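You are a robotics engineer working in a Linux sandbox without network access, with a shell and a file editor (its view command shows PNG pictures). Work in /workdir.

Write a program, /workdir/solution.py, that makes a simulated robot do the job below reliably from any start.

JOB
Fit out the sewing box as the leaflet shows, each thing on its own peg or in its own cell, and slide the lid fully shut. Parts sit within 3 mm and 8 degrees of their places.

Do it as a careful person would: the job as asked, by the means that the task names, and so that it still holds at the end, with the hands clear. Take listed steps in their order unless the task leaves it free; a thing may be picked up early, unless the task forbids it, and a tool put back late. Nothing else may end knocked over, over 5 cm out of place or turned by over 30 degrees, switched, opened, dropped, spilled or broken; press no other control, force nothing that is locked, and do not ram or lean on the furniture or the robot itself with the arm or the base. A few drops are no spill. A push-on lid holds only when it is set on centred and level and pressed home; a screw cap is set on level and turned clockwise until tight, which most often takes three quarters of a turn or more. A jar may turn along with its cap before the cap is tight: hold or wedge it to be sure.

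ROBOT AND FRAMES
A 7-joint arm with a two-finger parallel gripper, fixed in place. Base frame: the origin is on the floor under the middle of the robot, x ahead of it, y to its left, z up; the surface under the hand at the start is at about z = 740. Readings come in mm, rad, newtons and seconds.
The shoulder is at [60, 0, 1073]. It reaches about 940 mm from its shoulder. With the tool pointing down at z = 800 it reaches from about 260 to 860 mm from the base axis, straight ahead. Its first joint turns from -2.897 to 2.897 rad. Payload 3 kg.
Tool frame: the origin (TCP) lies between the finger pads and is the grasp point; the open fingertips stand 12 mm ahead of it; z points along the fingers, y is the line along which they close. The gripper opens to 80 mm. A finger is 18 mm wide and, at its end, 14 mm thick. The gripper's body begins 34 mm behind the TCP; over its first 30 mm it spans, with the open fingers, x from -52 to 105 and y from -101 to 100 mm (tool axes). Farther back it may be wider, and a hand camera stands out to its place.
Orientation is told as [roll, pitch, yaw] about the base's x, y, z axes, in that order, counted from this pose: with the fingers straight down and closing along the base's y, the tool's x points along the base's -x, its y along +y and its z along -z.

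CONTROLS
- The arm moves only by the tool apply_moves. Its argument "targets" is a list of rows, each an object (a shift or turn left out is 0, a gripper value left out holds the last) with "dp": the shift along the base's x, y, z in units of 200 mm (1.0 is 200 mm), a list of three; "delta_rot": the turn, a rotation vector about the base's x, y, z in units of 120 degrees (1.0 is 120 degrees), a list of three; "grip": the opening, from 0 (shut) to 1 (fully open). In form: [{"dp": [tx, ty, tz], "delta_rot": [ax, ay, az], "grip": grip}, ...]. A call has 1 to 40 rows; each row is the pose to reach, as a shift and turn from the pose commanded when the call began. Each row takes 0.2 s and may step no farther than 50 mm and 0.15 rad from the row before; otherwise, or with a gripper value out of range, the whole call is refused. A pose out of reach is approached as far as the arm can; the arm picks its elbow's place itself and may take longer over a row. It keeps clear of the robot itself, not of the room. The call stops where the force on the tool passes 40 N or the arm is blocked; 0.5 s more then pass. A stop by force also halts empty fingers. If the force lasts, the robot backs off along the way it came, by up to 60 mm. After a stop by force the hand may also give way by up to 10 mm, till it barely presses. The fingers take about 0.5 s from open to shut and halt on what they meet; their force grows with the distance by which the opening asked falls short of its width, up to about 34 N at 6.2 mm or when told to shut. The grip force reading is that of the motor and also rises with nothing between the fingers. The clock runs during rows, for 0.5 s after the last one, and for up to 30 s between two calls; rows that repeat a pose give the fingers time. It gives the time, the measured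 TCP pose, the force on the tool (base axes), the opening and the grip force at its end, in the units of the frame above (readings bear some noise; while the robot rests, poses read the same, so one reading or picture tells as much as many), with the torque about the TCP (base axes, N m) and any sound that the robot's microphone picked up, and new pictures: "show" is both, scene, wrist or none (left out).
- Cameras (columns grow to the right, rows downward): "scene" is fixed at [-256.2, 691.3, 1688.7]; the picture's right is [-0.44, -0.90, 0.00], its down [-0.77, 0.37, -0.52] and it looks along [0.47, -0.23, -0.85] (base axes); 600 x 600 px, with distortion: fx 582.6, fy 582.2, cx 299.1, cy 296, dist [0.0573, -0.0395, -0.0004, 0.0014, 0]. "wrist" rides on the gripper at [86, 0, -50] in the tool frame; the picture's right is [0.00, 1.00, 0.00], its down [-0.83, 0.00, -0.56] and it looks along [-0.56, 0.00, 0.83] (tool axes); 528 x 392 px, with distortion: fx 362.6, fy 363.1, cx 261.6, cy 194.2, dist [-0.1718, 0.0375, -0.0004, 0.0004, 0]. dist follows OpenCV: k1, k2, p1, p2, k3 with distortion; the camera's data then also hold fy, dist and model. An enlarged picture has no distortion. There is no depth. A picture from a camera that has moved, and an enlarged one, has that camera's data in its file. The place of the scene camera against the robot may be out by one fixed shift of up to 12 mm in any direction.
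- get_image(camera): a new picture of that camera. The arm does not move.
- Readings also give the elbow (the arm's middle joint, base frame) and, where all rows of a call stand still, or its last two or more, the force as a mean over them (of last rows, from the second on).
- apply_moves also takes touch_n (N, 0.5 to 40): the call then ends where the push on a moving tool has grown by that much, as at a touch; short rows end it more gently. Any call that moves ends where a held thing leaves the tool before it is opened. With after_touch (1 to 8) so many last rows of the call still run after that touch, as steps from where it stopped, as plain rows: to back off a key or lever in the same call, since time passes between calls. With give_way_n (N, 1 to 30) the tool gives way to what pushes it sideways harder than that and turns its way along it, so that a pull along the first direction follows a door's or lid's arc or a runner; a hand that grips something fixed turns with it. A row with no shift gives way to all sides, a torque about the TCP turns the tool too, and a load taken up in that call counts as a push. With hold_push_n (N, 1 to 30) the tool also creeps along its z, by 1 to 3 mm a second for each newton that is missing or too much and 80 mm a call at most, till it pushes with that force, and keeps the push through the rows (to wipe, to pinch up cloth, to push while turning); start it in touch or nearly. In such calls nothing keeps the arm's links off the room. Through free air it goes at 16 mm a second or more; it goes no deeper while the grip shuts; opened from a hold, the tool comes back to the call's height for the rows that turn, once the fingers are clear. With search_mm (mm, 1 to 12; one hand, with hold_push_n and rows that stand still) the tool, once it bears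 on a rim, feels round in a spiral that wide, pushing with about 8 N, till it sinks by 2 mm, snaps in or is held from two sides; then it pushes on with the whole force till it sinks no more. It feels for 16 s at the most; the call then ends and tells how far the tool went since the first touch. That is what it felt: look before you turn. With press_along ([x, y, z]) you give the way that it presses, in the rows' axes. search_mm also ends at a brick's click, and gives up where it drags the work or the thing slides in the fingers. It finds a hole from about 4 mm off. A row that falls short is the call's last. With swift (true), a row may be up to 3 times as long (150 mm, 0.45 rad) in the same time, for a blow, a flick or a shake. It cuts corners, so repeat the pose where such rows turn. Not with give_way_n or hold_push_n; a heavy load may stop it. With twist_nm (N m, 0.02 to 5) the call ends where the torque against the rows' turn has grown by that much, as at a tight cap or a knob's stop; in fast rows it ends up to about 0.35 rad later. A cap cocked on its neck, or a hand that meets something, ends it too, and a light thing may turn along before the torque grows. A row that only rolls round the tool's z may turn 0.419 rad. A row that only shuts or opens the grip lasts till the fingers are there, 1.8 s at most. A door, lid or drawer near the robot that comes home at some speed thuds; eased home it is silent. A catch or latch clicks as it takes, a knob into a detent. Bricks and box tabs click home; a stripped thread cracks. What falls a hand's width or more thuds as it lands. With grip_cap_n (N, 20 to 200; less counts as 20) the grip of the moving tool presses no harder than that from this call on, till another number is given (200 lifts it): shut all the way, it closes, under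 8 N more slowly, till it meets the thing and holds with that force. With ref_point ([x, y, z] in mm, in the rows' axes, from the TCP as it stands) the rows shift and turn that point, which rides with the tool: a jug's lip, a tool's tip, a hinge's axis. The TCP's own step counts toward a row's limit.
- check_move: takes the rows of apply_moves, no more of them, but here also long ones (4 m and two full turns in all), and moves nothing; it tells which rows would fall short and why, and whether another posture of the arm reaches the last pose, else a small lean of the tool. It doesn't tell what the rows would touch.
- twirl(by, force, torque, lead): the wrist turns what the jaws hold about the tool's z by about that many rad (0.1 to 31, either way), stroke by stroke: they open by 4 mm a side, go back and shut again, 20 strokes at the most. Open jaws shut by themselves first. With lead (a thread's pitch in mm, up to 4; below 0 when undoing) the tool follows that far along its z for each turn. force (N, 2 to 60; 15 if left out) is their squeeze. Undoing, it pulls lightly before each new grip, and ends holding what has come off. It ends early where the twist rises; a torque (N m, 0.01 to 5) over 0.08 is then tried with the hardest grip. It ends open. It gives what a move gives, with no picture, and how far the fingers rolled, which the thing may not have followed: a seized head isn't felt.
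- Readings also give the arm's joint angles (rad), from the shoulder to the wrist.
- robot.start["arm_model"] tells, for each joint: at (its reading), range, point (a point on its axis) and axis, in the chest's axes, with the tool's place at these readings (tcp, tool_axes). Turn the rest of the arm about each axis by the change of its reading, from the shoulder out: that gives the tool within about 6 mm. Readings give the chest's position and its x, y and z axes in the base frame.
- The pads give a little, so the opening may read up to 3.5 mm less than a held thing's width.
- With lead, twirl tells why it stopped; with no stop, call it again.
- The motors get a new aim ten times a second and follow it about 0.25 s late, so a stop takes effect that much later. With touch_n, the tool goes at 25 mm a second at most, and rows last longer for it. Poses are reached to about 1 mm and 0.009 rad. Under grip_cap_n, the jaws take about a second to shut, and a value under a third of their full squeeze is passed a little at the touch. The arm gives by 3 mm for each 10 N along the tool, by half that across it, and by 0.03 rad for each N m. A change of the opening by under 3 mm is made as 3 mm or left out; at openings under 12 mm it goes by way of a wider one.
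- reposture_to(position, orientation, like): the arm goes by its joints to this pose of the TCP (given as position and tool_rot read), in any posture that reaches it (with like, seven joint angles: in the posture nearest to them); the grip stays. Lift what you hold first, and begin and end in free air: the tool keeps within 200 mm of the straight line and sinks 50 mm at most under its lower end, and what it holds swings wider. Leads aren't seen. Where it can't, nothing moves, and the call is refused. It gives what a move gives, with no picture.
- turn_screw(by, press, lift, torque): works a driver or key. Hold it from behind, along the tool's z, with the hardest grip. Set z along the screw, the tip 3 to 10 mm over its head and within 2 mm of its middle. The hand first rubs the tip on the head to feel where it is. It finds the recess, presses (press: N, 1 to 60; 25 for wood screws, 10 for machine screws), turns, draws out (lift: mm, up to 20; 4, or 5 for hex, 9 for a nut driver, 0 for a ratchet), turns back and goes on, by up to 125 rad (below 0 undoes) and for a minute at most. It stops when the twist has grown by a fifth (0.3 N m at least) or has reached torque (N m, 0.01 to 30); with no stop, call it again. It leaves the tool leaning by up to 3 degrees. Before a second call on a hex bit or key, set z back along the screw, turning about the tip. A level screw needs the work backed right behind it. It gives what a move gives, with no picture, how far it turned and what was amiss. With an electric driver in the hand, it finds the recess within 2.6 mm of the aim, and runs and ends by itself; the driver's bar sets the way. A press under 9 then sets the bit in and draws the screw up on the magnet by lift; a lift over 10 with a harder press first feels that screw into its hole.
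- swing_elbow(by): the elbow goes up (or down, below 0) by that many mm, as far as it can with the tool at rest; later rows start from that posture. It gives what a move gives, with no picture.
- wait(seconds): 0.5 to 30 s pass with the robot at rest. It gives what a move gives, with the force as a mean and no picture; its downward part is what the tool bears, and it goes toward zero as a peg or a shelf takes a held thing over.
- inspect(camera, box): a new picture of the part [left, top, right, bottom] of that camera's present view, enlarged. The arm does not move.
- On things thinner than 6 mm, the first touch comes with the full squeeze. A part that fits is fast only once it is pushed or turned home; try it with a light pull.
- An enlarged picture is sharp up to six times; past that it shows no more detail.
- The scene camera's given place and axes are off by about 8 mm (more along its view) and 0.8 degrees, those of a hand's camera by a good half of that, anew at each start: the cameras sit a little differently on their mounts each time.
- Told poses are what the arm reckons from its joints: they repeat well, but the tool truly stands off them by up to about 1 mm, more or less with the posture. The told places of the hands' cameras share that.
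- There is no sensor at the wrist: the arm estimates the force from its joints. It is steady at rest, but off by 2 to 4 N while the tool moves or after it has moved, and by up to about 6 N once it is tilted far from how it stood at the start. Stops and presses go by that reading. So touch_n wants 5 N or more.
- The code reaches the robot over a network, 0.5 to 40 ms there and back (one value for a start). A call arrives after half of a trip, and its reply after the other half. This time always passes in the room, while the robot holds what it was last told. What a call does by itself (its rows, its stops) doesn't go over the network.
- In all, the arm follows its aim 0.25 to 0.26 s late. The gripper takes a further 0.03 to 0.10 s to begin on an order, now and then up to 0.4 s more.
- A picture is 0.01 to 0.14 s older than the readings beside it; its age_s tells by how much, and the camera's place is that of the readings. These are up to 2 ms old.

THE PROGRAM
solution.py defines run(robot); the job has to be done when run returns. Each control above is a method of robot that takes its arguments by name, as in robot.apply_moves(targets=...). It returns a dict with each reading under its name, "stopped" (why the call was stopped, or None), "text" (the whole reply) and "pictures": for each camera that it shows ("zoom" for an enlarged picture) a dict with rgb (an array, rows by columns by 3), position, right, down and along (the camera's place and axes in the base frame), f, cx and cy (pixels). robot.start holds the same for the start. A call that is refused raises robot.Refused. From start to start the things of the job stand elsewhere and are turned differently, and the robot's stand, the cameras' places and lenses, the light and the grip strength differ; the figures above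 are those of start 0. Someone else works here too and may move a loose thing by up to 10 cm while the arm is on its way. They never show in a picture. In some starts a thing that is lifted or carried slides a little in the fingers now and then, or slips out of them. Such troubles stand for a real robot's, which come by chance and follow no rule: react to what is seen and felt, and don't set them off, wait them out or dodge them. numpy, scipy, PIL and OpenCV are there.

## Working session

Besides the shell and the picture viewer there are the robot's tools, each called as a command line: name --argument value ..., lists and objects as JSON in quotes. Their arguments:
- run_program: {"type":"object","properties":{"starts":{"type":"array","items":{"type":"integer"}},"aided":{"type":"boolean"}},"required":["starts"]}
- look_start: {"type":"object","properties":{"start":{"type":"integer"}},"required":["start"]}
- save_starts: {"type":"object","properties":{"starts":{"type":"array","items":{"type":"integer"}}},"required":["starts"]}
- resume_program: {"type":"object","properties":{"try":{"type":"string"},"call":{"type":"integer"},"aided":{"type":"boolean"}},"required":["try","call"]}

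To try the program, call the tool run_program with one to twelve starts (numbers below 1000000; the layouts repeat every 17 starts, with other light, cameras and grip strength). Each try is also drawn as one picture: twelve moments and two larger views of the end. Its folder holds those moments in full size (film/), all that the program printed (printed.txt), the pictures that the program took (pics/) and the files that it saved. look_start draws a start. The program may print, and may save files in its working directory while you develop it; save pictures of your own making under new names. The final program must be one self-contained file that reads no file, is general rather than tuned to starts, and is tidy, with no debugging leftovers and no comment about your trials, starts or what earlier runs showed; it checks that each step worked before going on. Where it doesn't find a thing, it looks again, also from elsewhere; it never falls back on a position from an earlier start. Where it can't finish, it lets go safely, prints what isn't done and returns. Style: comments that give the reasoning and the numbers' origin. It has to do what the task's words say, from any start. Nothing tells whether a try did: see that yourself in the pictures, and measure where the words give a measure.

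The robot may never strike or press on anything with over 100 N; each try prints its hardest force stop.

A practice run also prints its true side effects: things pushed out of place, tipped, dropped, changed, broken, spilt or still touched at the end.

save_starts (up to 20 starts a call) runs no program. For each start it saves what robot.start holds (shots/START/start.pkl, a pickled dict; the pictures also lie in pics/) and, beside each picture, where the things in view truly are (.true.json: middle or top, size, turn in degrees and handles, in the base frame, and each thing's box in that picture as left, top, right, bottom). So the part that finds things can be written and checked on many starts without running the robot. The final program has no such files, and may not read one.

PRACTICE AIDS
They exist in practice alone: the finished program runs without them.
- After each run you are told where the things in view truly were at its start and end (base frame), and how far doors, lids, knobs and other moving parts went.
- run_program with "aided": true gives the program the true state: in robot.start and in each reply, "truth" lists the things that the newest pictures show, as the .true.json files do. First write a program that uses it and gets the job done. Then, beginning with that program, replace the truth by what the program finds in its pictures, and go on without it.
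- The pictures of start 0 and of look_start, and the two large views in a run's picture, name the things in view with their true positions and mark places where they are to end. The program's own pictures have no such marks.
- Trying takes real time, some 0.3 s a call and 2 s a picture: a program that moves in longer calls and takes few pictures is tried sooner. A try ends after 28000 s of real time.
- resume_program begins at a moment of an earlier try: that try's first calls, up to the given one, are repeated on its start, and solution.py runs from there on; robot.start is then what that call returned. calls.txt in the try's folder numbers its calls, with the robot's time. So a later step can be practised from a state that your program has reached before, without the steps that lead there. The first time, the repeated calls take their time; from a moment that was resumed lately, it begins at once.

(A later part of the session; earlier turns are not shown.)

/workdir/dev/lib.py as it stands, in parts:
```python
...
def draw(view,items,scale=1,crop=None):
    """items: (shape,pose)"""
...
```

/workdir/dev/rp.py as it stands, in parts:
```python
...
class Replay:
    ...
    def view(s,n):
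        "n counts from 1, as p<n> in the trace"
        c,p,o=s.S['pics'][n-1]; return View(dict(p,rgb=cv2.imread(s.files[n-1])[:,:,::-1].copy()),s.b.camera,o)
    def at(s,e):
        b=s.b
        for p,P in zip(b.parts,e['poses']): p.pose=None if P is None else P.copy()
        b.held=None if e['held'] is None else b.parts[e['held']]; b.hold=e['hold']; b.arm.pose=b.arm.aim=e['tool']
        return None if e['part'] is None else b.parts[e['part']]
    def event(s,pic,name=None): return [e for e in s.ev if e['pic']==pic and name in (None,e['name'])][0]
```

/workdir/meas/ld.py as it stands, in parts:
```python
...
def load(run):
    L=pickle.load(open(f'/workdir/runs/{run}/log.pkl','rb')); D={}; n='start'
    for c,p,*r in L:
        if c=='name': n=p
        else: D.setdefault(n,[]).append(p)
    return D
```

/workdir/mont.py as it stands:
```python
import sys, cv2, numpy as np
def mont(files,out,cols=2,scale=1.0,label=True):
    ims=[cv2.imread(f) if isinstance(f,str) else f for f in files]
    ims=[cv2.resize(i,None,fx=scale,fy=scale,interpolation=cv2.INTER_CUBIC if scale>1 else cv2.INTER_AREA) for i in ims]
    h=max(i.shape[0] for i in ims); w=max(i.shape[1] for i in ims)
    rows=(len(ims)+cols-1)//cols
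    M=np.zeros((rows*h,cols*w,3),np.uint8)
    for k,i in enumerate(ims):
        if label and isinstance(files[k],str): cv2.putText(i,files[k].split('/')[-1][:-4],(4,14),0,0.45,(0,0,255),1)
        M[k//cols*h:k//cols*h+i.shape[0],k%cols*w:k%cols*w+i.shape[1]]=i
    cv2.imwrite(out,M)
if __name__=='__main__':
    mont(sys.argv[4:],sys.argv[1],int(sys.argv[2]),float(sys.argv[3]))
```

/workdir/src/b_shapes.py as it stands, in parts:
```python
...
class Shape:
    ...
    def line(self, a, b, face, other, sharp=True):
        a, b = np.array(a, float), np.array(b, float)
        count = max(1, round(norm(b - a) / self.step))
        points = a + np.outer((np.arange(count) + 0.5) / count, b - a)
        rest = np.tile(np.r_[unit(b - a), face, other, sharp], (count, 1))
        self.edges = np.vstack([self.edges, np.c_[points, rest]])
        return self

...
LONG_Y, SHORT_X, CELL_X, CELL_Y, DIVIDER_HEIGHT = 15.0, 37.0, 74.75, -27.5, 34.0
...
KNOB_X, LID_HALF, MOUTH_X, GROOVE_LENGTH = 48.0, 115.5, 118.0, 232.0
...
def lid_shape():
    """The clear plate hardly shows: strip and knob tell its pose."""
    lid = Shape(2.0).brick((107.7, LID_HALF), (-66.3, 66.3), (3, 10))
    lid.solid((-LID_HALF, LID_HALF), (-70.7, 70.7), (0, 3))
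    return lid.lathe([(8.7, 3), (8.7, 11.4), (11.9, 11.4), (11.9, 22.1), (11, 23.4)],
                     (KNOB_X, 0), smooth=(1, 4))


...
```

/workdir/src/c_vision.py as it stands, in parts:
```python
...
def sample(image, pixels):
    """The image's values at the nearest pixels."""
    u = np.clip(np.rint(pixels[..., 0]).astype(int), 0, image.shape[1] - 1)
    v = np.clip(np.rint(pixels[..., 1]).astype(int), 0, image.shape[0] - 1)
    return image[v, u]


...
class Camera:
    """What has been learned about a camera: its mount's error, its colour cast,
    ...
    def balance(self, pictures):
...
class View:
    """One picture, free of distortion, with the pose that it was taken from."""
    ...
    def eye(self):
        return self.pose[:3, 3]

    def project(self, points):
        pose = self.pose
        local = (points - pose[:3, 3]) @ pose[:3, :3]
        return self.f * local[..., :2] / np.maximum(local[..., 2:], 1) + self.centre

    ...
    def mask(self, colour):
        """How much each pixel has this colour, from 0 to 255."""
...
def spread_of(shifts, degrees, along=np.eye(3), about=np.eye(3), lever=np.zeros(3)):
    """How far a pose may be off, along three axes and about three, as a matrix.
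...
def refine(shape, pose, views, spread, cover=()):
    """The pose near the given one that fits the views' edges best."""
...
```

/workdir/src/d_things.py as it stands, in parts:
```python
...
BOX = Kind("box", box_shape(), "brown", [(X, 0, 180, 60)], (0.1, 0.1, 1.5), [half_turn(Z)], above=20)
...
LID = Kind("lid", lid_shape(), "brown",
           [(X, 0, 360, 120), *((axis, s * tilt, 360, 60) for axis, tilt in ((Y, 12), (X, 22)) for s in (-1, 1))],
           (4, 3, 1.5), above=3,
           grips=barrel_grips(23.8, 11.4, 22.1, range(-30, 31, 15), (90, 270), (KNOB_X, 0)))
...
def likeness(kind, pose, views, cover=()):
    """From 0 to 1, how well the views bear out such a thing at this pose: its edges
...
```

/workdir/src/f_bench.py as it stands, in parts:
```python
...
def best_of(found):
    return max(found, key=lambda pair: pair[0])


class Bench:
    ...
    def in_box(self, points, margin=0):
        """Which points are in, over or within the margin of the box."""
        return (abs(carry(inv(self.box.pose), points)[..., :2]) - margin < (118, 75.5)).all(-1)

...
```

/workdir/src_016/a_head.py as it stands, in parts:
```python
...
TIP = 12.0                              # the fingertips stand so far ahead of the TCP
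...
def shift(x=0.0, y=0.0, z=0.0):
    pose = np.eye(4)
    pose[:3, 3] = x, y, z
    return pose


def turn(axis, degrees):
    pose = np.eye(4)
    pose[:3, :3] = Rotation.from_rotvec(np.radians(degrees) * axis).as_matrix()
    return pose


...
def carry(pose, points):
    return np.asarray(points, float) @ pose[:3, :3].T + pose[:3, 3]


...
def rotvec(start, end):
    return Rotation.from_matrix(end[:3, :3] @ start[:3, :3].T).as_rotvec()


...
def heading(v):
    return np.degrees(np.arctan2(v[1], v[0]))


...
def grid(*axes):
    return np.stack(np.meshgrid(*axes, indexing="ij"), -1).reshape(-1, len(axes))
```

```bash
cd /workdir && for s in 37 38 43; do echo == $s; grep -n "STOP" runs/017_start$s/trace.txt | grep -v "force on the tool changed" | head -4 | cut -c1-420; done; cat dev/lib.py dev/sub.py
```

```text
== 37
51:[367s p60]    STOP None [588.9, 265.1, 853.1] [0.6, -0.3, -0.6] 79.8 ['out of reach, approached as far as the arm can: row 5 (row 5: joint 5, 6 at its end (1 is at the shoulder); short by 3.0 mm and 0.157 rad)']
52:[368s p61]    STOP None [587.6, 264.0, 853.7] [0.8, 0.2, -0.9] 79.8 ['out of reach, approached as far as the arm can: row 3 (row 3: joint 5, 6 at its end (1 is at the shoulder); short by 2.0 mm and 0.07 rad)']
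55:[370s p62]    STOP None [587.0, 263.4, 852.4] [2.3, 0.5, -1.7] 39.6 ['out of reach, approached as far as the arm can: row 2 (row 2: joint 5, 6 at its end (1 is at the shoulder); short by 3.0 mm and 0.122 rad)']
57:[371s p62]    STOP None [585.7, 262.9, 851.7] [1.3, 0.7, -1.2] 79.8 ['out of reach, approached as far as the arm can: row 1 (row 1: joint 5, 6 at its end (1 is at the shoulder); short by 1.0 mm and 0.087 rad)']
== 38
86:[609s p97]    STOP None [284.5, 315.7, 802.9] [1.0, 2.2, 1.5] 18.1 ["out of reach, approached as far as the arm can: row 16 (row 16: the arm would meet the robot's body; short by 9.0 mm and 0.035 rad)"]
88:[610s p98]    STOP stopped in row 3: the arm was blocked (arm near the robot's body); the commanded pose is now the measured one [282.0, 319.3, 803.8] [1.3, 2.7, 0.3] 18.1 ["out of reach, approached as far as the arm can: row 3 (row 3: the arm would meet the robot's body; short by 5.0 mm and 0.017 rad)"]
89:[611s p98]    STOP None [279.1, 323.8, 803.2] [0.4, 2.1, -0.1] 18.1 ["out of reach, approached as far as the arm can: row 2 (row 2: the arm would meet the robot's body; short by 4.0 mm and 0.017 rad)"]
91:[615s p98]    STOP None [280.7, 323.1, 873.4] [-0.5, 1.3, 1.5] 79.9 ["out of reach, approached as far as the arm can: row 4 (row 4: the arm can't take that pose from this posture; short by 2.0 mm and 0.105 rad)"]
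== 43
73:[497s p84]    STOP None [520.9, 276.9, 836.9] [-0.1, 0.1, 0.5] 80.0 ['out of reach, approached as far as the arm can: row 3 (row 3: joint 5, 6 at its end (1 is at the shoulder); short by 2.0 mm and 0.07 rad)']
74:[498s p85]    STOP None [519.6, 274.7, 835.1] [-1.5, -0.3, 0.3] 80.0 ['out of reach, approached as far as the arm can: row 2 (row 2: joint 5, 6 at its end (1 is at the shoulder); short by 2.0 mm and 0.07 rad)']
77:[503s p86]    STOP None [518.9, 275.5, 834.1] [-0.8, 0.2, -0.4] 34.2 ['out of reach, approached as far as the arm can: row 1 (row 1: joint 5, 6 at its end (1 is at the shoulder); short by 3.0 mm and 0.122 rad)']
79:[504s p86]    STOP None [517.2, 273.8, 835.2] [0.3, 0.2, 0.0] 80.0 ['out of reach, approached as far as the arm can: row 3 (row 3: joint 5, 6 at its end (1 is at the shoulder); short by 1.0 mm and 0.087 rad)']
import sys,pickle,glob,json,time
sys.path.insert(0,'/workdir'); sys.path.insert(0,'/workdir/meas')
from mont import mont
import numpy as np
np.set_printoptions(suppress=True,precision=2,linewidth=220)
def src(upto='z'):
    return ''.join(open(f).read() for f in sorted(glob.glob('/workdir/src/*.py')) if f.split('/')[-1][0]<=upto)
def survey(s):
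    d=glob.glob(f'/workdir/runs/01[01]_start{s}')[0]
    L=pickle.load(open(d+'/log.pkl','rb')); D={}; n='start'
    for c,p,*r in L:
        if c=='name': n=p
        else: D.setdefault(n,[]).append(p)
    truth,c,yaw=pickle.load(open(d+'/truth.pkl','rb'))
    return D,truth,c,yaw
def draw(view,items,scale=1,crop=None):
    """items: (shape,pose)"""
    import cv2
    from numpy.linalg import inv
    im=view.rgb[:,:,::-1]; o=np.zeros(2)
    if crop is not None:
        c=view.project(np.array(crop[0],float)); h=int(crop[1]*view.scale(np.array(crop[0],float))); o=np.round(c-h)
        im=cv2.getRectSubPix(np.ascontiguousarray(im),(2*h+1,2*h+1),(float(o[0]+h),float(o[1]+h))); scale=crop[2]/(2*h+1)
    im=cv2.resize(im,None,fx=scale,fy=scale,interpolation=cv2.INTER_CUBIC)
    for shape,pose in items:
        P=shape.outline((inv(pose)@np.r_[view.eye,1])[:3])[0]; P=P@pose[:3,:3].T+pose[:3,3]; P=P[view.sees(P)]
        for u in view.project(P)-o:
            cv2.circle(im,tuple(np.round(((u+.5)*scale-.5)*16).astype(int)),8,(0,255,0),-1,cv2.LINE_AA,4)
    return im
def sub(f,a,b):
    f='/workdir/src/'+f if '/' not in f else f
    s=open(f).read(); assert s.count(a)==1,(f,a,s.count(a)); open(f,'w').write(s.replace(a,b))
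```

```bash
cd /workdir && python3 - <<'E'
import pickle,glob,numpy as np
np.set_printoptions(suppress=True,precision=0,linewidth=200)
for s in range(17):
    try: S=pickle.load(open(f'shots/{s}/start.pkl','rb'))
    except Exception as e: print(s,e); continue
    print(s,np.array(S['position']),np.degrees(S['tool_rot']),np.degrees(S['joint angles']),'scene',np.array(S['pictures']['scene']['position']))
print(S.keys())
E
grep -h -A14 "locate lid" runs/017_start3[4569]/trace.txt runs/017_start4[01245]/trace.txt | grep -E "hold|watch" | cut -c1-150 | head -70
```

```text
0 [ 444.  327. 1092.] [0. 0. 0.] [ 39.  -8.   2. 125.   0.  63.  40.] scene [-256.  691. 1689.]
1 [ 387.  138. 1100.] [ 0.  0. -0.] [ 23. -36.   0. 149.   0.  68.  23.] scene [-264.  600. 1650.]
2 [ 197.  362. 1043.] [0. 0. 0.] [ 68. -27.   1. 150.   1.  56.  69.] scene [-684.  723. 1701.]
3 [ 426.  326. 1041.] [0. 0. 0.] [ 42.  -8.   0. 132.   0.  55.  42.] scene [-691.  699. 1680.]
4 [ 468.  129. 1018.] [0. 0. 0.] [ 17. -17.   1. 145.   0.  52.  17.] scene [-196.  613. 1701.]
5 [ 315.  463. 1087.] [0. 0. 0.] [ 59.  -4.   2. 121.   0.  63.  61.] scene [-366.  889. 1400.]
6 [ 408.   67. 1011.] [-0.  0.  0.] [  9. -30.   2. 158.   1.  52.  10.] scene [-636.  765. 1793.]
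7 [ 430.  -70. 1034.] [0. 0. 0.] [-10. -28.  -1. 152.  -1.  55. -10.] scene [ 193.  887. 1820.]
8 [ 387.  292. 1039.] [0. 0. 0.] [ 42. -17.   0. 142.   0.  55.  42.] scene [-737.  674. 1650.]
9 [ 317.  423. 1108.] [0. 0. 0.] [ 59. -11.   0. 125.   0.  65.  59.] scene [ 411. -203. 1543.]
10 [ 141.  527. 1093.] [0. 0. 0.] [ 79.  -3.   3. 119.   0.  64.  81.] scene [ 418.  138. 1788.]
11 [ 262.  475. 1092.] [-0.  0. -0.] [ 67.  -6.   0. 122.   0.  64.  67.] scene [-400.  722. 1584.]
12 [ 368.  316. 1057.] [ 0. -0. -0.] [ 46. -17.   0. 140.   0.  58.  46.] scene [-547.  648. 1819.]
13 [ 446.   19. 1100.] [0. 0. 0.] [  3. -30.   0. 144.   0.  66.   3.] scene [-422.  491. 1970.]
14 [ 391.  126. 1083.] [ 0. -0.  0.] [ 24. -36.  -3. 151.  -2.  65.  23.] scene [-266.  616. 1591.]
15 [ 373.  313. 1071.] [0. 0. 0.] [ 45. -18.   0. 138.   0.  60.  45.] scene [ 121. -338. 1675.]
16 [ 414.   95. 1110.] [0. 0. 0.] [ 14. -34.   1. 146.   1.  69.  14.] scene [-436.  855. 1872.]
dict_keys(['stopped', 'text', 'clock', 'position', 'tool_rot', 'ft_force', 'ft_torque', 'gripper_width', 'grip_force', 'joint angles', 'elbow', 'chest position', 'chest axes', 'pictures', 'arm_model'])
[721s p118]   hold 0.53 moved [-0.2 -0.1  0.5] turned [-0.1  0.4 -0.4] w 23.2 
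[726s p119]   hold 0.38 moved [ 0.2  0.3 -0.3] turned [ 0.5 -0.5  0.3] w 23.2 
[726s p120]   watch [0.0] force [-0.9 -0.5 -1.7]
[735s p122]   watch [0.0] force [ 1.  -0.7 -1.8]
[738s p123]   watch [0.0] force [ 0.6  0.1 -2.3]
[857s p139]   hold 0.57 moved [-0.1  0.3 -1.1] turned [ 0.6  0.1 -0.1] w 22.9 
[862s p140]   hold 0.35 moved [ 0.1  0.4 -0.6] turned [ 0.7 -0.   0.2] w 22.9 
[862s p141]   watch [0.0] force [ 0.1  0.5 -0.2]
[871s p143]   watch [14.9] force [ 2.1 -0.8 -0.1]
[879s p144]   hold 0.59 moved [ 0.3  0.1 -0.5] turned [0.5 0.3 0.3] w 22.9 
[915s p151]   hold 0.59 moved [ 0.2  0.3 -1. ] turned [0.5 0.2 0.1] w 22.9 
[919s p152]   hold 0.36 moved [ 0.1  0.4 -0.6] turned [ 0.6 -0.   0.1] w 22.9 
[919s p153]   watch [0.0] force [ 0.2  0.3 -0.5]
[926s p155]   watch [0.0] force [ 4.1 -2.5  0.2]
[930s p156]   watch [0.0] force [ 2.9 -2.  -1.5]
[968s p162]   hold 0.45 moved [-0.4 -1.3 11.2] turned [-1.6  8.2  0. ] w 22.6 
[1012s p173]   hold 0.63 moved [-0.3  0.2 -1.3] turned [0.9 0.  0. ] w 22.9 
[1016s p174]   hold 0.57 moved [ 0.   0.1 -0.2] turned [ 0.2  0.  -0. ] w 22.9 
[1016s p175]   watch [0.0] force [0.4 0.3 0.2]
[1024s p177]   watch [10.8] force [ 4.7 -3.2 -0.8]
[1031s p178]   hold 0.57 moved [-0.5 -0.1 -0.5] turned [ 0.5  0.9 -0.6] w 22.9 
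[1069s p185]   hold 0.54 moved [ 0.1  0.2 -0.8] turned [0.4 0.2 0.1] w 22.9 
[1073s p186]   hold 0.54 moved [ 0.1  0.3 -0.2] turned [0.2 0.1 0. ] w 22.9 
[1073s p187]   watch [0.0] force [-0.2 -0.1 -0.7]
[1081s p189]   watch [0.0] force [2.5 0.3 0. ]
[1086s p190]   watch [0.0] force [ 1.6  0.7 -0.4]
[766s p129]   hold 0.69 moved [ 0.2  0.  -1.1] turned [ 0.8  0.1 -0. ] w 23.0 
[771s p130]   hold 0.43 moved [ 0.1  0.3 -0.5] turned [ 0.5 -0.1  0.2] w 23.0 
[771s p131]   watch [0.0] force [-0.2 -0.7 -1.3]
[779s p133]   watch [0.0] force [ 2.3  1.8 -1.6]
[783s p134]   watch [0.0] force [ 3.  -0.7 -0.4]
[798s p133]   hold 0.59 moved [-0.3  0.4 -1.2] turned [ 1.1  0.3 -0.2] w 22.8 
[803s p134]   hold 0.44 moved [ 0.2  0.3 -0.5] turned [ 0.5 -0.1  0.2] w 22.8 
[803s p135]   watch [0.0] force [ 0.1 -1.2 -1.3]
[811s p137]   watch [0.0] force [ 1.8 -0.3 -0.5]
[815s p138]   watch [0.0] force [ 1.1 -0.1 -2.6]
[941s p148]   hold 0.62 moved [-0.4  0.3 -1.6] turned [ 1.1 -0.1 -0.3] w 23.0 
[946s p149]   hold 0.44 moved [ 0.   0.2 -0.3] turned [ 0.3  0.  -0. ] w 23.0 
[946s p150]   watch [0.0] force [-0.4 -1.7 -1.5]
[954s p152]   watch [0.0] force [ 1.5 -1.5 -2.5]
[958s p153]   watch [0.0] force [ 1.2 -1.2 -1.8]
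[826s p139]   hold 0.62 moved [ 0.2  0.2 -0.9] turned [ 0.6  0.2 -0.1] w 22.7 
[831s p140]   hold 0.32 moved [ 0.1  0.1 -0.3] turned [ 0.2  0.1 -0.2] w 22.7 
[831s p141]   watch [0.0] force [-0.4 -0.6 -2.1]
[840s p143]   watch [0.0] force [-0.3 -1.9 -2.3]
[844s p144]   watch [0.0] force [-0.2 -1.9 -2.9]
[827s p135]   hold 0.64 moved [ 0.   0.2 -0.8] turned [ 0.6  0.1 -0.1] w 23.0 
[832s p136]   hold 0.39 moved [ 0.1  0.2 -0.4] turned [ 0.3  0.1 -0. ] w 23.0 
[832s p137]   watch [0.0] force [-0.4 -0.8 -0.5]
[841s p139]   watch [0.0] force [-1.3 -2.3  0.4]
[845s p140]   watch [0.0] force [-0.5 -0.4 -0.3]
[803s p129]   hold 0.65 moved [-0.2 -0.1 -0.9] turned [ 0.7 -0.2  0.1] w 22.9 
[812s p130]   hold 0.47 moved [-0.   0.  -0.2] turned [ 0.1  0.  -0. ] w 22.9 
[812s p131]   watch [0.0] force [ 1.5 -0.6  0.3]
[820s p133]   watch [0.0] force [ 1.4 -0.9 -0.1]
[824s p134]   watch [0.0] force [ 0.9 -0.3 -0.6]
[841s p139]   hold 0.57 moved [-0.1  0.1 -0.9] turned [ 0.7  0.2 -0.3] w 23.2 
[846s p140]   hold 0.31 moved [ 0.2  0.5 -0.7] turned [ 0.8 -0.2  0.3] w 23.2 
[846s p141]   watch [0.0] force [ 0.9 -1.4  0.9]
[854s p143]   watch [5.7] force [ 0.8  0.  -0.6]
[863s p144]   hold 0.57 moved [ 0.3  0.  -0.5] turned [ 0.4 -0.1  0.1] w 23.2 
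[898s p151]   hold 0.57 moved [ 0.   0.2 -0.8] turned [ 0.5  0.3 -0.1] w 23.2 
[903s p152]   hold 0.32 moved [ 0.2  0.5 -0.6] turned [0.6 0.  0.3] w 23.2 
[903s p153]   watch [0.0] force [ 0.  -1.6  0.6]
[911s p155]   watch [0.0] force [ 0.2 -0.5  0.1]
[915s p156]   watch [0.0] force [ 0.2 -1.  -1.6]
```

```bash
cd /workdir/dev && cat > y1.py <<'E'
from rp import *
R=Replay('017_start35'); ims=[]
for n in (139,140):
    e=R.event(n,'hold'); part=R.at(e); v=R.view(n)
    ims.append(draw(v,[(part.shape,part.pose)]+([(R.b.box.shape,R.b.box.pose)] if n==140 else []),1.4))
cv2.imwrite('/workdir/v/a.png',np.hstack(ims))
E
OMP_NUM_THREADS=1 python3 y1.py
```

```text
(no output)
```

View /workdir/v/a.png

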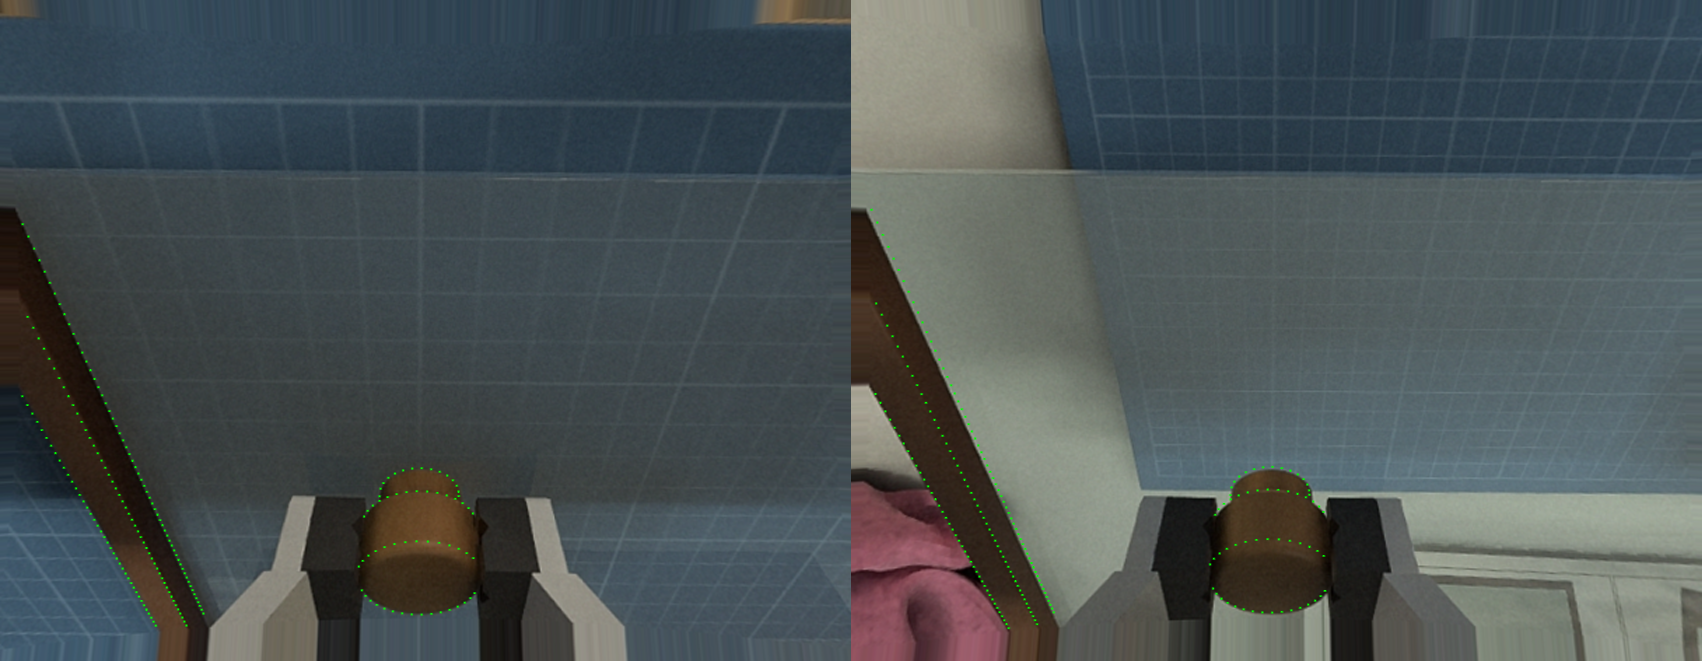

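```bash
cd /workdir/dev && cat > y1.py <<'E'
from rp import *
def plate(kind):
    s=lid_shape()
    for y in (-1,1):
        s.line((-LID_HALF,y*70.7,3),(LID_HALF,y*70.7,3),Z,y*Y)
        if kind>1: s.line((-LID_HALF,y*70.7,0),(LID_HALF,y*70.7,0),-Z,y*Y)
    return s
P=plate(1); ims=[]
for st in (34,35,36,39,40,41,42,44,45):
    R=Replay(f'017_start{st}'); ev=[e for e in R.ev if e['name']=='hold' and e['part']==1]
    pk=[e for e in R.ev if e['name']=='pick' and e['part']==1]
    for p in pk:
        hs=[e for e in ev if e['pic']>p['pic']][:2]
        if len(hs)<2 or hs[0]['pic']!=p['pic']+1: continue
        pose0=p['tool']@p['hold']; box=p['poses'][0]
        flat=shift(*pose0[:2,3],box[2,3])@turn(Z,heading(pose0[:3,0]))
        out=[]
        for shape in (LID.shape,P):
            hold=None
            for k,e in enumerate(hs):
                R.at(e); v=R.view(e['pic']); axes=v.tool[:3,:3]; pads=carry(v.tool,(0,0,TIP-5)); along=np.c_[np.cross(axes[:,1],Z),axes[:,1],Z]
                start=flat if k==0 else v.tool@hold
                sp=spread_of((0.3,0.3,0.6),(2,0.55,0.5),along,axes,carry(start,shape.middle)-pads)
                f=refine(shape,start,[v],sp); hold=inv(v.tool)@f
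                d=inv(start)@f; out.append(f"{likeness(LID,f,[v]):.2f} rot {np.degrees(rotvec(np.eye(4),d))} nose {carry(d,(-115.5,0,0))[1:]}")
                if shape is P and st in (35,45,36) and p is pk[0]: ims.append(draw(v,[(shape,f)],1,crop=(carry(f,(20,70.7*np.sign(-carry(inv(f),v.eye)[1]),3)),30,400)))
        print(st,' | '.join(out[:2])); print('  P',' | '.join(out[2:]))
cv2.imwrite('/workdir/v/a.png',np.vstack([np.hstack(ims[0::2]),np.hstack(ims[1::2])]))
E
OMP_NUM_THREADS=1 timeout 500 python3 y1.py
```

```text
34 0.52 rot [-0.44 -0.32  0.36] nose [-0.92 -0.06] | 0.38 rot [ 0.44 -0.39 -0.31] nose [ 0.98 -1.03]
  P 0.50 rot [-0.95 -0.26 -0.38] nose [0.99 0.17] | 0.38 rot [ 0.26 -0.42 -0.32] nose [ 0.98 -1.11]
35 0.58 rot [-0.07 -0.77  0.12] nose [-0.08 -1.95] | 0.35 rot [ 0.06 -0.6  -0.13] nose [ 0.55 -1.76]
  P 0.58 rot [-0.06 -0.77  0.13] nose [-0.1  -1.95] | 0.34 rot [-0.46 -0.34 -0.59] nose [ 1.19 -0.72]
35 0.61 rot [-0.28 -0.78 -0.  ] nose [ 0.14 -2.56] | 0.36 rot [ 0.04 -0.52 -0.13] nose [ 0.55 -1.59]
  P 0.61 rot [-0.29 -0.78 -0.01] nose [ 0.15 -2.56] | 0.35 rot [-0.25 -0.36 -0.41] nose [ 0.94 -0.95]
35 0.00 rot [-0.45  0.34  0.05] nose [-0.94  0.95] | 0.00 rot [-2.37  2.8   0.18] nose [-4.56  9.9 ]
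  P 0.00 rot [-1.54  1.81  0.45] nose [-4.5   6.41] | 0.00 rot [-0.11  1.87  0.02] nose [-0.17  8.55]
35 0.62 rot [ 0.01 -0.9   0.06] nose [-0.   -2.97] | 0.57 rot [ 0.03 -0.17  0.08] nose [-0.11 -0.54]
  P 0.62 rot [ 0.04 -0.87  0.08] nose [-0.08 -2.88] | 0.57 rot [ 0.09 -0.1   0.13] nose [-0.27 -0.31]
35 0.58 rot [-0.29 -0.73 -0.01] nose [ 0.14 -2.53] | 0.55 rot [-0.07 -0.09  0.01] nose [ 0.16 -0.38]
  P 0.58 rot [-0.29 -0.72 -0.01] nose [ 0.12 -2.51] | 0.54 rot [-0.21 -0.04 -0.13] nose [ 0.35 -0.14]
36 0.68 rot [-0.14 -0.9   0.06] nose [ 0.18 -1.74] | 0.42 rot [ 0.07 -0.51 -0.16] nose [ 0.65 -1.52]
  P 0.68 rot [-0.16 -0.9   0.06] nose [ 0.19 -1.73] | 0.40 rot [-0.26 -0.13 -0.47] nose [ 0.82 -0.11]
39 0.55 rot [-0.34 -0.73  0.19] nose [-0.38 -1.88] | 0.42 rot [-0.01 -0.62 -0.21] nose [ 0.82 -1.94]
  P 0.55 rot [-0.45 -0.72  0.08] nose [-0.01 -1.89] | 0.42 rot [-0.22 -0.6  -0.59] nose [ 1.46 -1.72]
40 0.62 rot [ 0.11 -1.08  0.2 ] nose [-0.32 -3.1 ] | 0.44 rot [-0.01 -0.26  0.03] nose [ 0.13 -0.81]
  P 0.61 rot [-0.35 -0.97 -0.25] nose [ 0.67 -2.7 ] | 0.41 rot [-0.29  0.02 -0.21] nose [0.22 0.35]
41 0.62 rot [-0.13 -0.73  0.12] nose [-0.13 -2.46] | 0.32 rot [-0.08 -0.23  0.15] nose [-0.26 -0.8 ]
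  P 0.62 rot [-0.33 -0.82 -0.11] nose [ 0.66 -2.82] | 0.28 rot [0.2  0.81 0.04] nose [-0.68  3.16]
42 0.63 rot [-0.05 -0.79  0.06] nose [ 0.13 -2.29] | 0.39 rot [-0.04 -0.35 -0.  ] nose [ 0.22 -1.14]
  P 0.64 rot [-0.43 -1.07 -0.38] nose [ 1.9  -3.44] | 0.39 rot [-0.56 -0.07 -0.4 ] nose [0.54 0.07]
44 0.65 rot [ 0.18 -0.76 -0.01] nose [ 0.26 -2.52] | 0.47 rot [ 0.03 -0.13  0.05] nose [-0.1  -0.49]
  P 0.65 rot [ 0.18 -0.76 -0.01] nose [ 0.27 -2.51] | 0.45 rot [-0.1   0.07 -0.11] nose [0.17 0.2 ]
45 0.57 rot [-0.22 -0.82  0.26] nose [-0.5  -1.92] | 0.31 rot [ 0.18 -0.74 -0.27] nose [ 1.03 -2.18]
  P 0.58 rot [-0.4  -0.9   0.08] nose [ 0.15 -2.25] | 0.30 rot [-0.22 -0.5  -0.63] nose [ 1.36 -1.22]
45 0.58 rot [-0.38 -0.82  0.11] nose [-0.18 -2.34] | 0.33 rot [-0.02 -0.57 -0.26] nose [ 0.97 -1.72]
  P 0.56 rot [-0.07 -0.71  0.43] nose [-1.21 -1.94] | 0.32 rot [-0.14 -0.5  -0.42] nose [ 1.22 -1.51]
```

View /workdir/v/a.png

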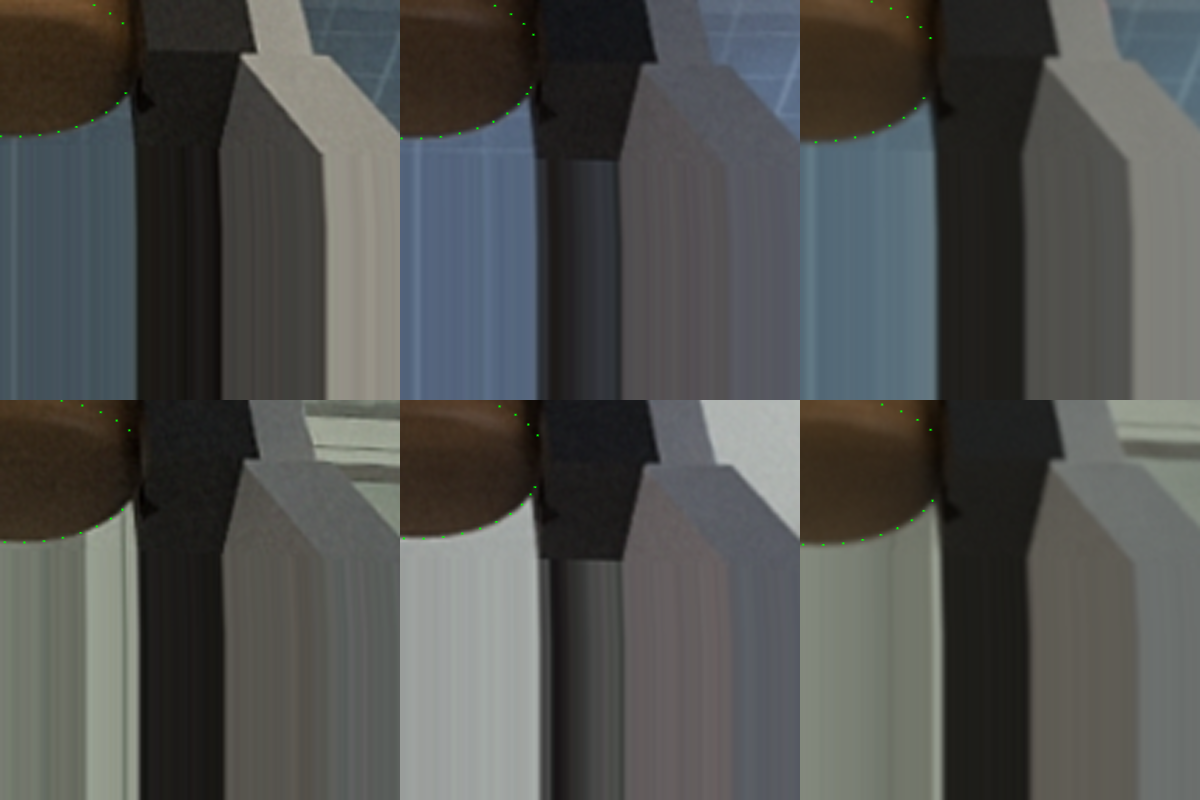

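```bash
cd /workdir/dev && cat > y2.py <<'E'
from rp import *
rng=np.random.default_rng(0)
for st in ('017_start34','017_start35','017_start40','017_start41','017_start42','017_start45'):
    R=Replay(st); b=R.b; good=[]; bad=[]
    ev=[e for e in R.ev if e['name']=='let' and e['part']>2 and e['pic']<135]
    for e in ev:
        R.at(e); v=R.view(e['pic']); b.held.pose=v.tool@b.hold
        if not b.in_box(b.held.middle): continue
        cover=b.cover(b.box); good.append(likeness(BOX,b.box.pose,[v],cover)); P=b.box.pose
        w=[]
        for d in ((8,0),(-8,0),(14,0),(0,8),(0,-8),(-20,0)):
            ps=[refine(BOX.shape,P@shift(*d),[v],spread_of((mm,mm,0.4),(0.02,0.02,mm/3)),cover) for mm in (1.2,3)]
            s,p=best_of((likeness(BOX,p,[v],cover)*h,p) for p,h in zip(ps,(1,.9)))
            if norm((p-P)[:3,3])>3: w.append(s)
        bad.append(max(w))
    print(st,'good',np.array(good)); print('   stale',np.array(bad))
    start=pickle.load(open(f'/workdir/shots/0/start.pkl','rb'))
    out=[]
    for n,(c,p,o) in enumerate(R.S['pics'],1):
        if c=='zoom':
            e=[e for e in R.ev if e['pic']<=n][-1]; R.at(e)
            im=cv2.imread(R.files[n-1])[:,:,::-1].copy(); cam=Camera(); cam.balance([{'rgb':cv2.imread(f'/workdir/runs/{st}/pics/000_scene.png')[:,:,::-1]}]) if glob.glob(f'/workdir/runs/{st}/pics/000_scene.png') else None
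            v=View(dict(p,rgb=im),cam)
            points = carry(b.box.pose, grid(np.arange(-135, 136, 4), np.arange(-92, 93, 4), [DIVIDER_HEIGHT]))
            warm = np.maximum.reduce([v.mask(colour) for colour in ("brown", "wood", "red", "yellow")])
            out.append((n,int((sample(cv2.dilate(warm, np.ones((5, 5))), v.project(points)) > 128).sum())))
    print('   warm',out)
E
OMP_NUM_THREADS=1 timeout 550 python3 y2.py
```

```text
017_start34 good [0.76 0.58 0.47 0.62 0.71 0.68 0.64 0.77 0.65 0.68 0.64 0.52 0.55 0.49 0.63]
   stale [0.45 0.34 0.3  0.3  0.3  0.31 0.32 0.28 0.51 0.38 0.3  0.42 0.39 0.33 0.35]
   warm [(116, 2034), (120, 760), (121, 701), (122, 683), (123, 607)]
017_start35 good [0.72 0.65 0.67 0.67 0.69 0.68 0.66 0.63 0.68 0.63 0.61 0.63 0.63 0.6  0.6 ]
   stale [0.42 0.33 0.33 0.34 0.36 0.32 0.33 0.37 0.4  0.46 0.34 0.41 0.35 0.37 0.31]
   warm [(137, 2314), (141, 2454), (142, 2461), (143, 2316), (149, 0), (153, 3), (154, 0), (155, 0), (156, 0), (171, 0), (175, 13), (176, 309), (177, 69), (183, 758), (187, 1513), (188, 1619), (189, 1454), (190, 1218)]
017_start40 good [0.79 0.58 0.53 0.68 0.71 0.74 0.71 0.71 0.65 0.72 0.65 0.52 0.66 0.58]
   stale [0.45 0.38 0.34 0.38 0.32 0.34 0.31 0.36 0.52 0.44 0.37 0.43 0.42 0.37]
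   warm [(146, 2024), (150, 1824), (151, 1859), (152, 1594), (153, 1410)]
017_start41 good [0.71 0.7  0.67 0.66 0.65 0.68 0.67 0.69 0.73 0.74 0.72 0.67 0.72 0.59 0.69]
   stale [0.45 0.33 0.4  0.31 0.29 0.32 0.38 0.33 0.43 0.45 0.38 0.34 0.38 0.31 0.36]
   warm [(137, 2671), (141, 2661), (142, 2668), (143, 2670), (144, 2483)]
017_start42 good [0.77 0.59 0.59 0.72 0.74 0.71 0.68 0.57 0.69 0.72 0.66 0.65 0.67 0.64 0.64]
   stale [0.46 0.35 0.3  0.34 0.28 0.34 0.32 0.2  0.48 0.45 0.37 0.37 0.38 0.47 0.34]
   warm [(133, 2251), (137, 2281), (138, 2278), (139, 2282), (140, 2189)]
017_start45 good [0.79 0.69 0.65 0.67 0.65 0.69 0.69 0.69 0.69 0.73 0.75 0.65 0.66 0.59 0.67]
   stale [0.46 0.37 0.36 0.31 0.27 0.3  0.37 0.38 0.41 0.44 0.63 0.38 0.38 0.4  0.35]
   warm [(137, 2514), (141, 2612), (142, 2610), (143, 2480), (149, 2534), (153, 2516), (154, 2518), (155, 2477), (156, 2278)]
```

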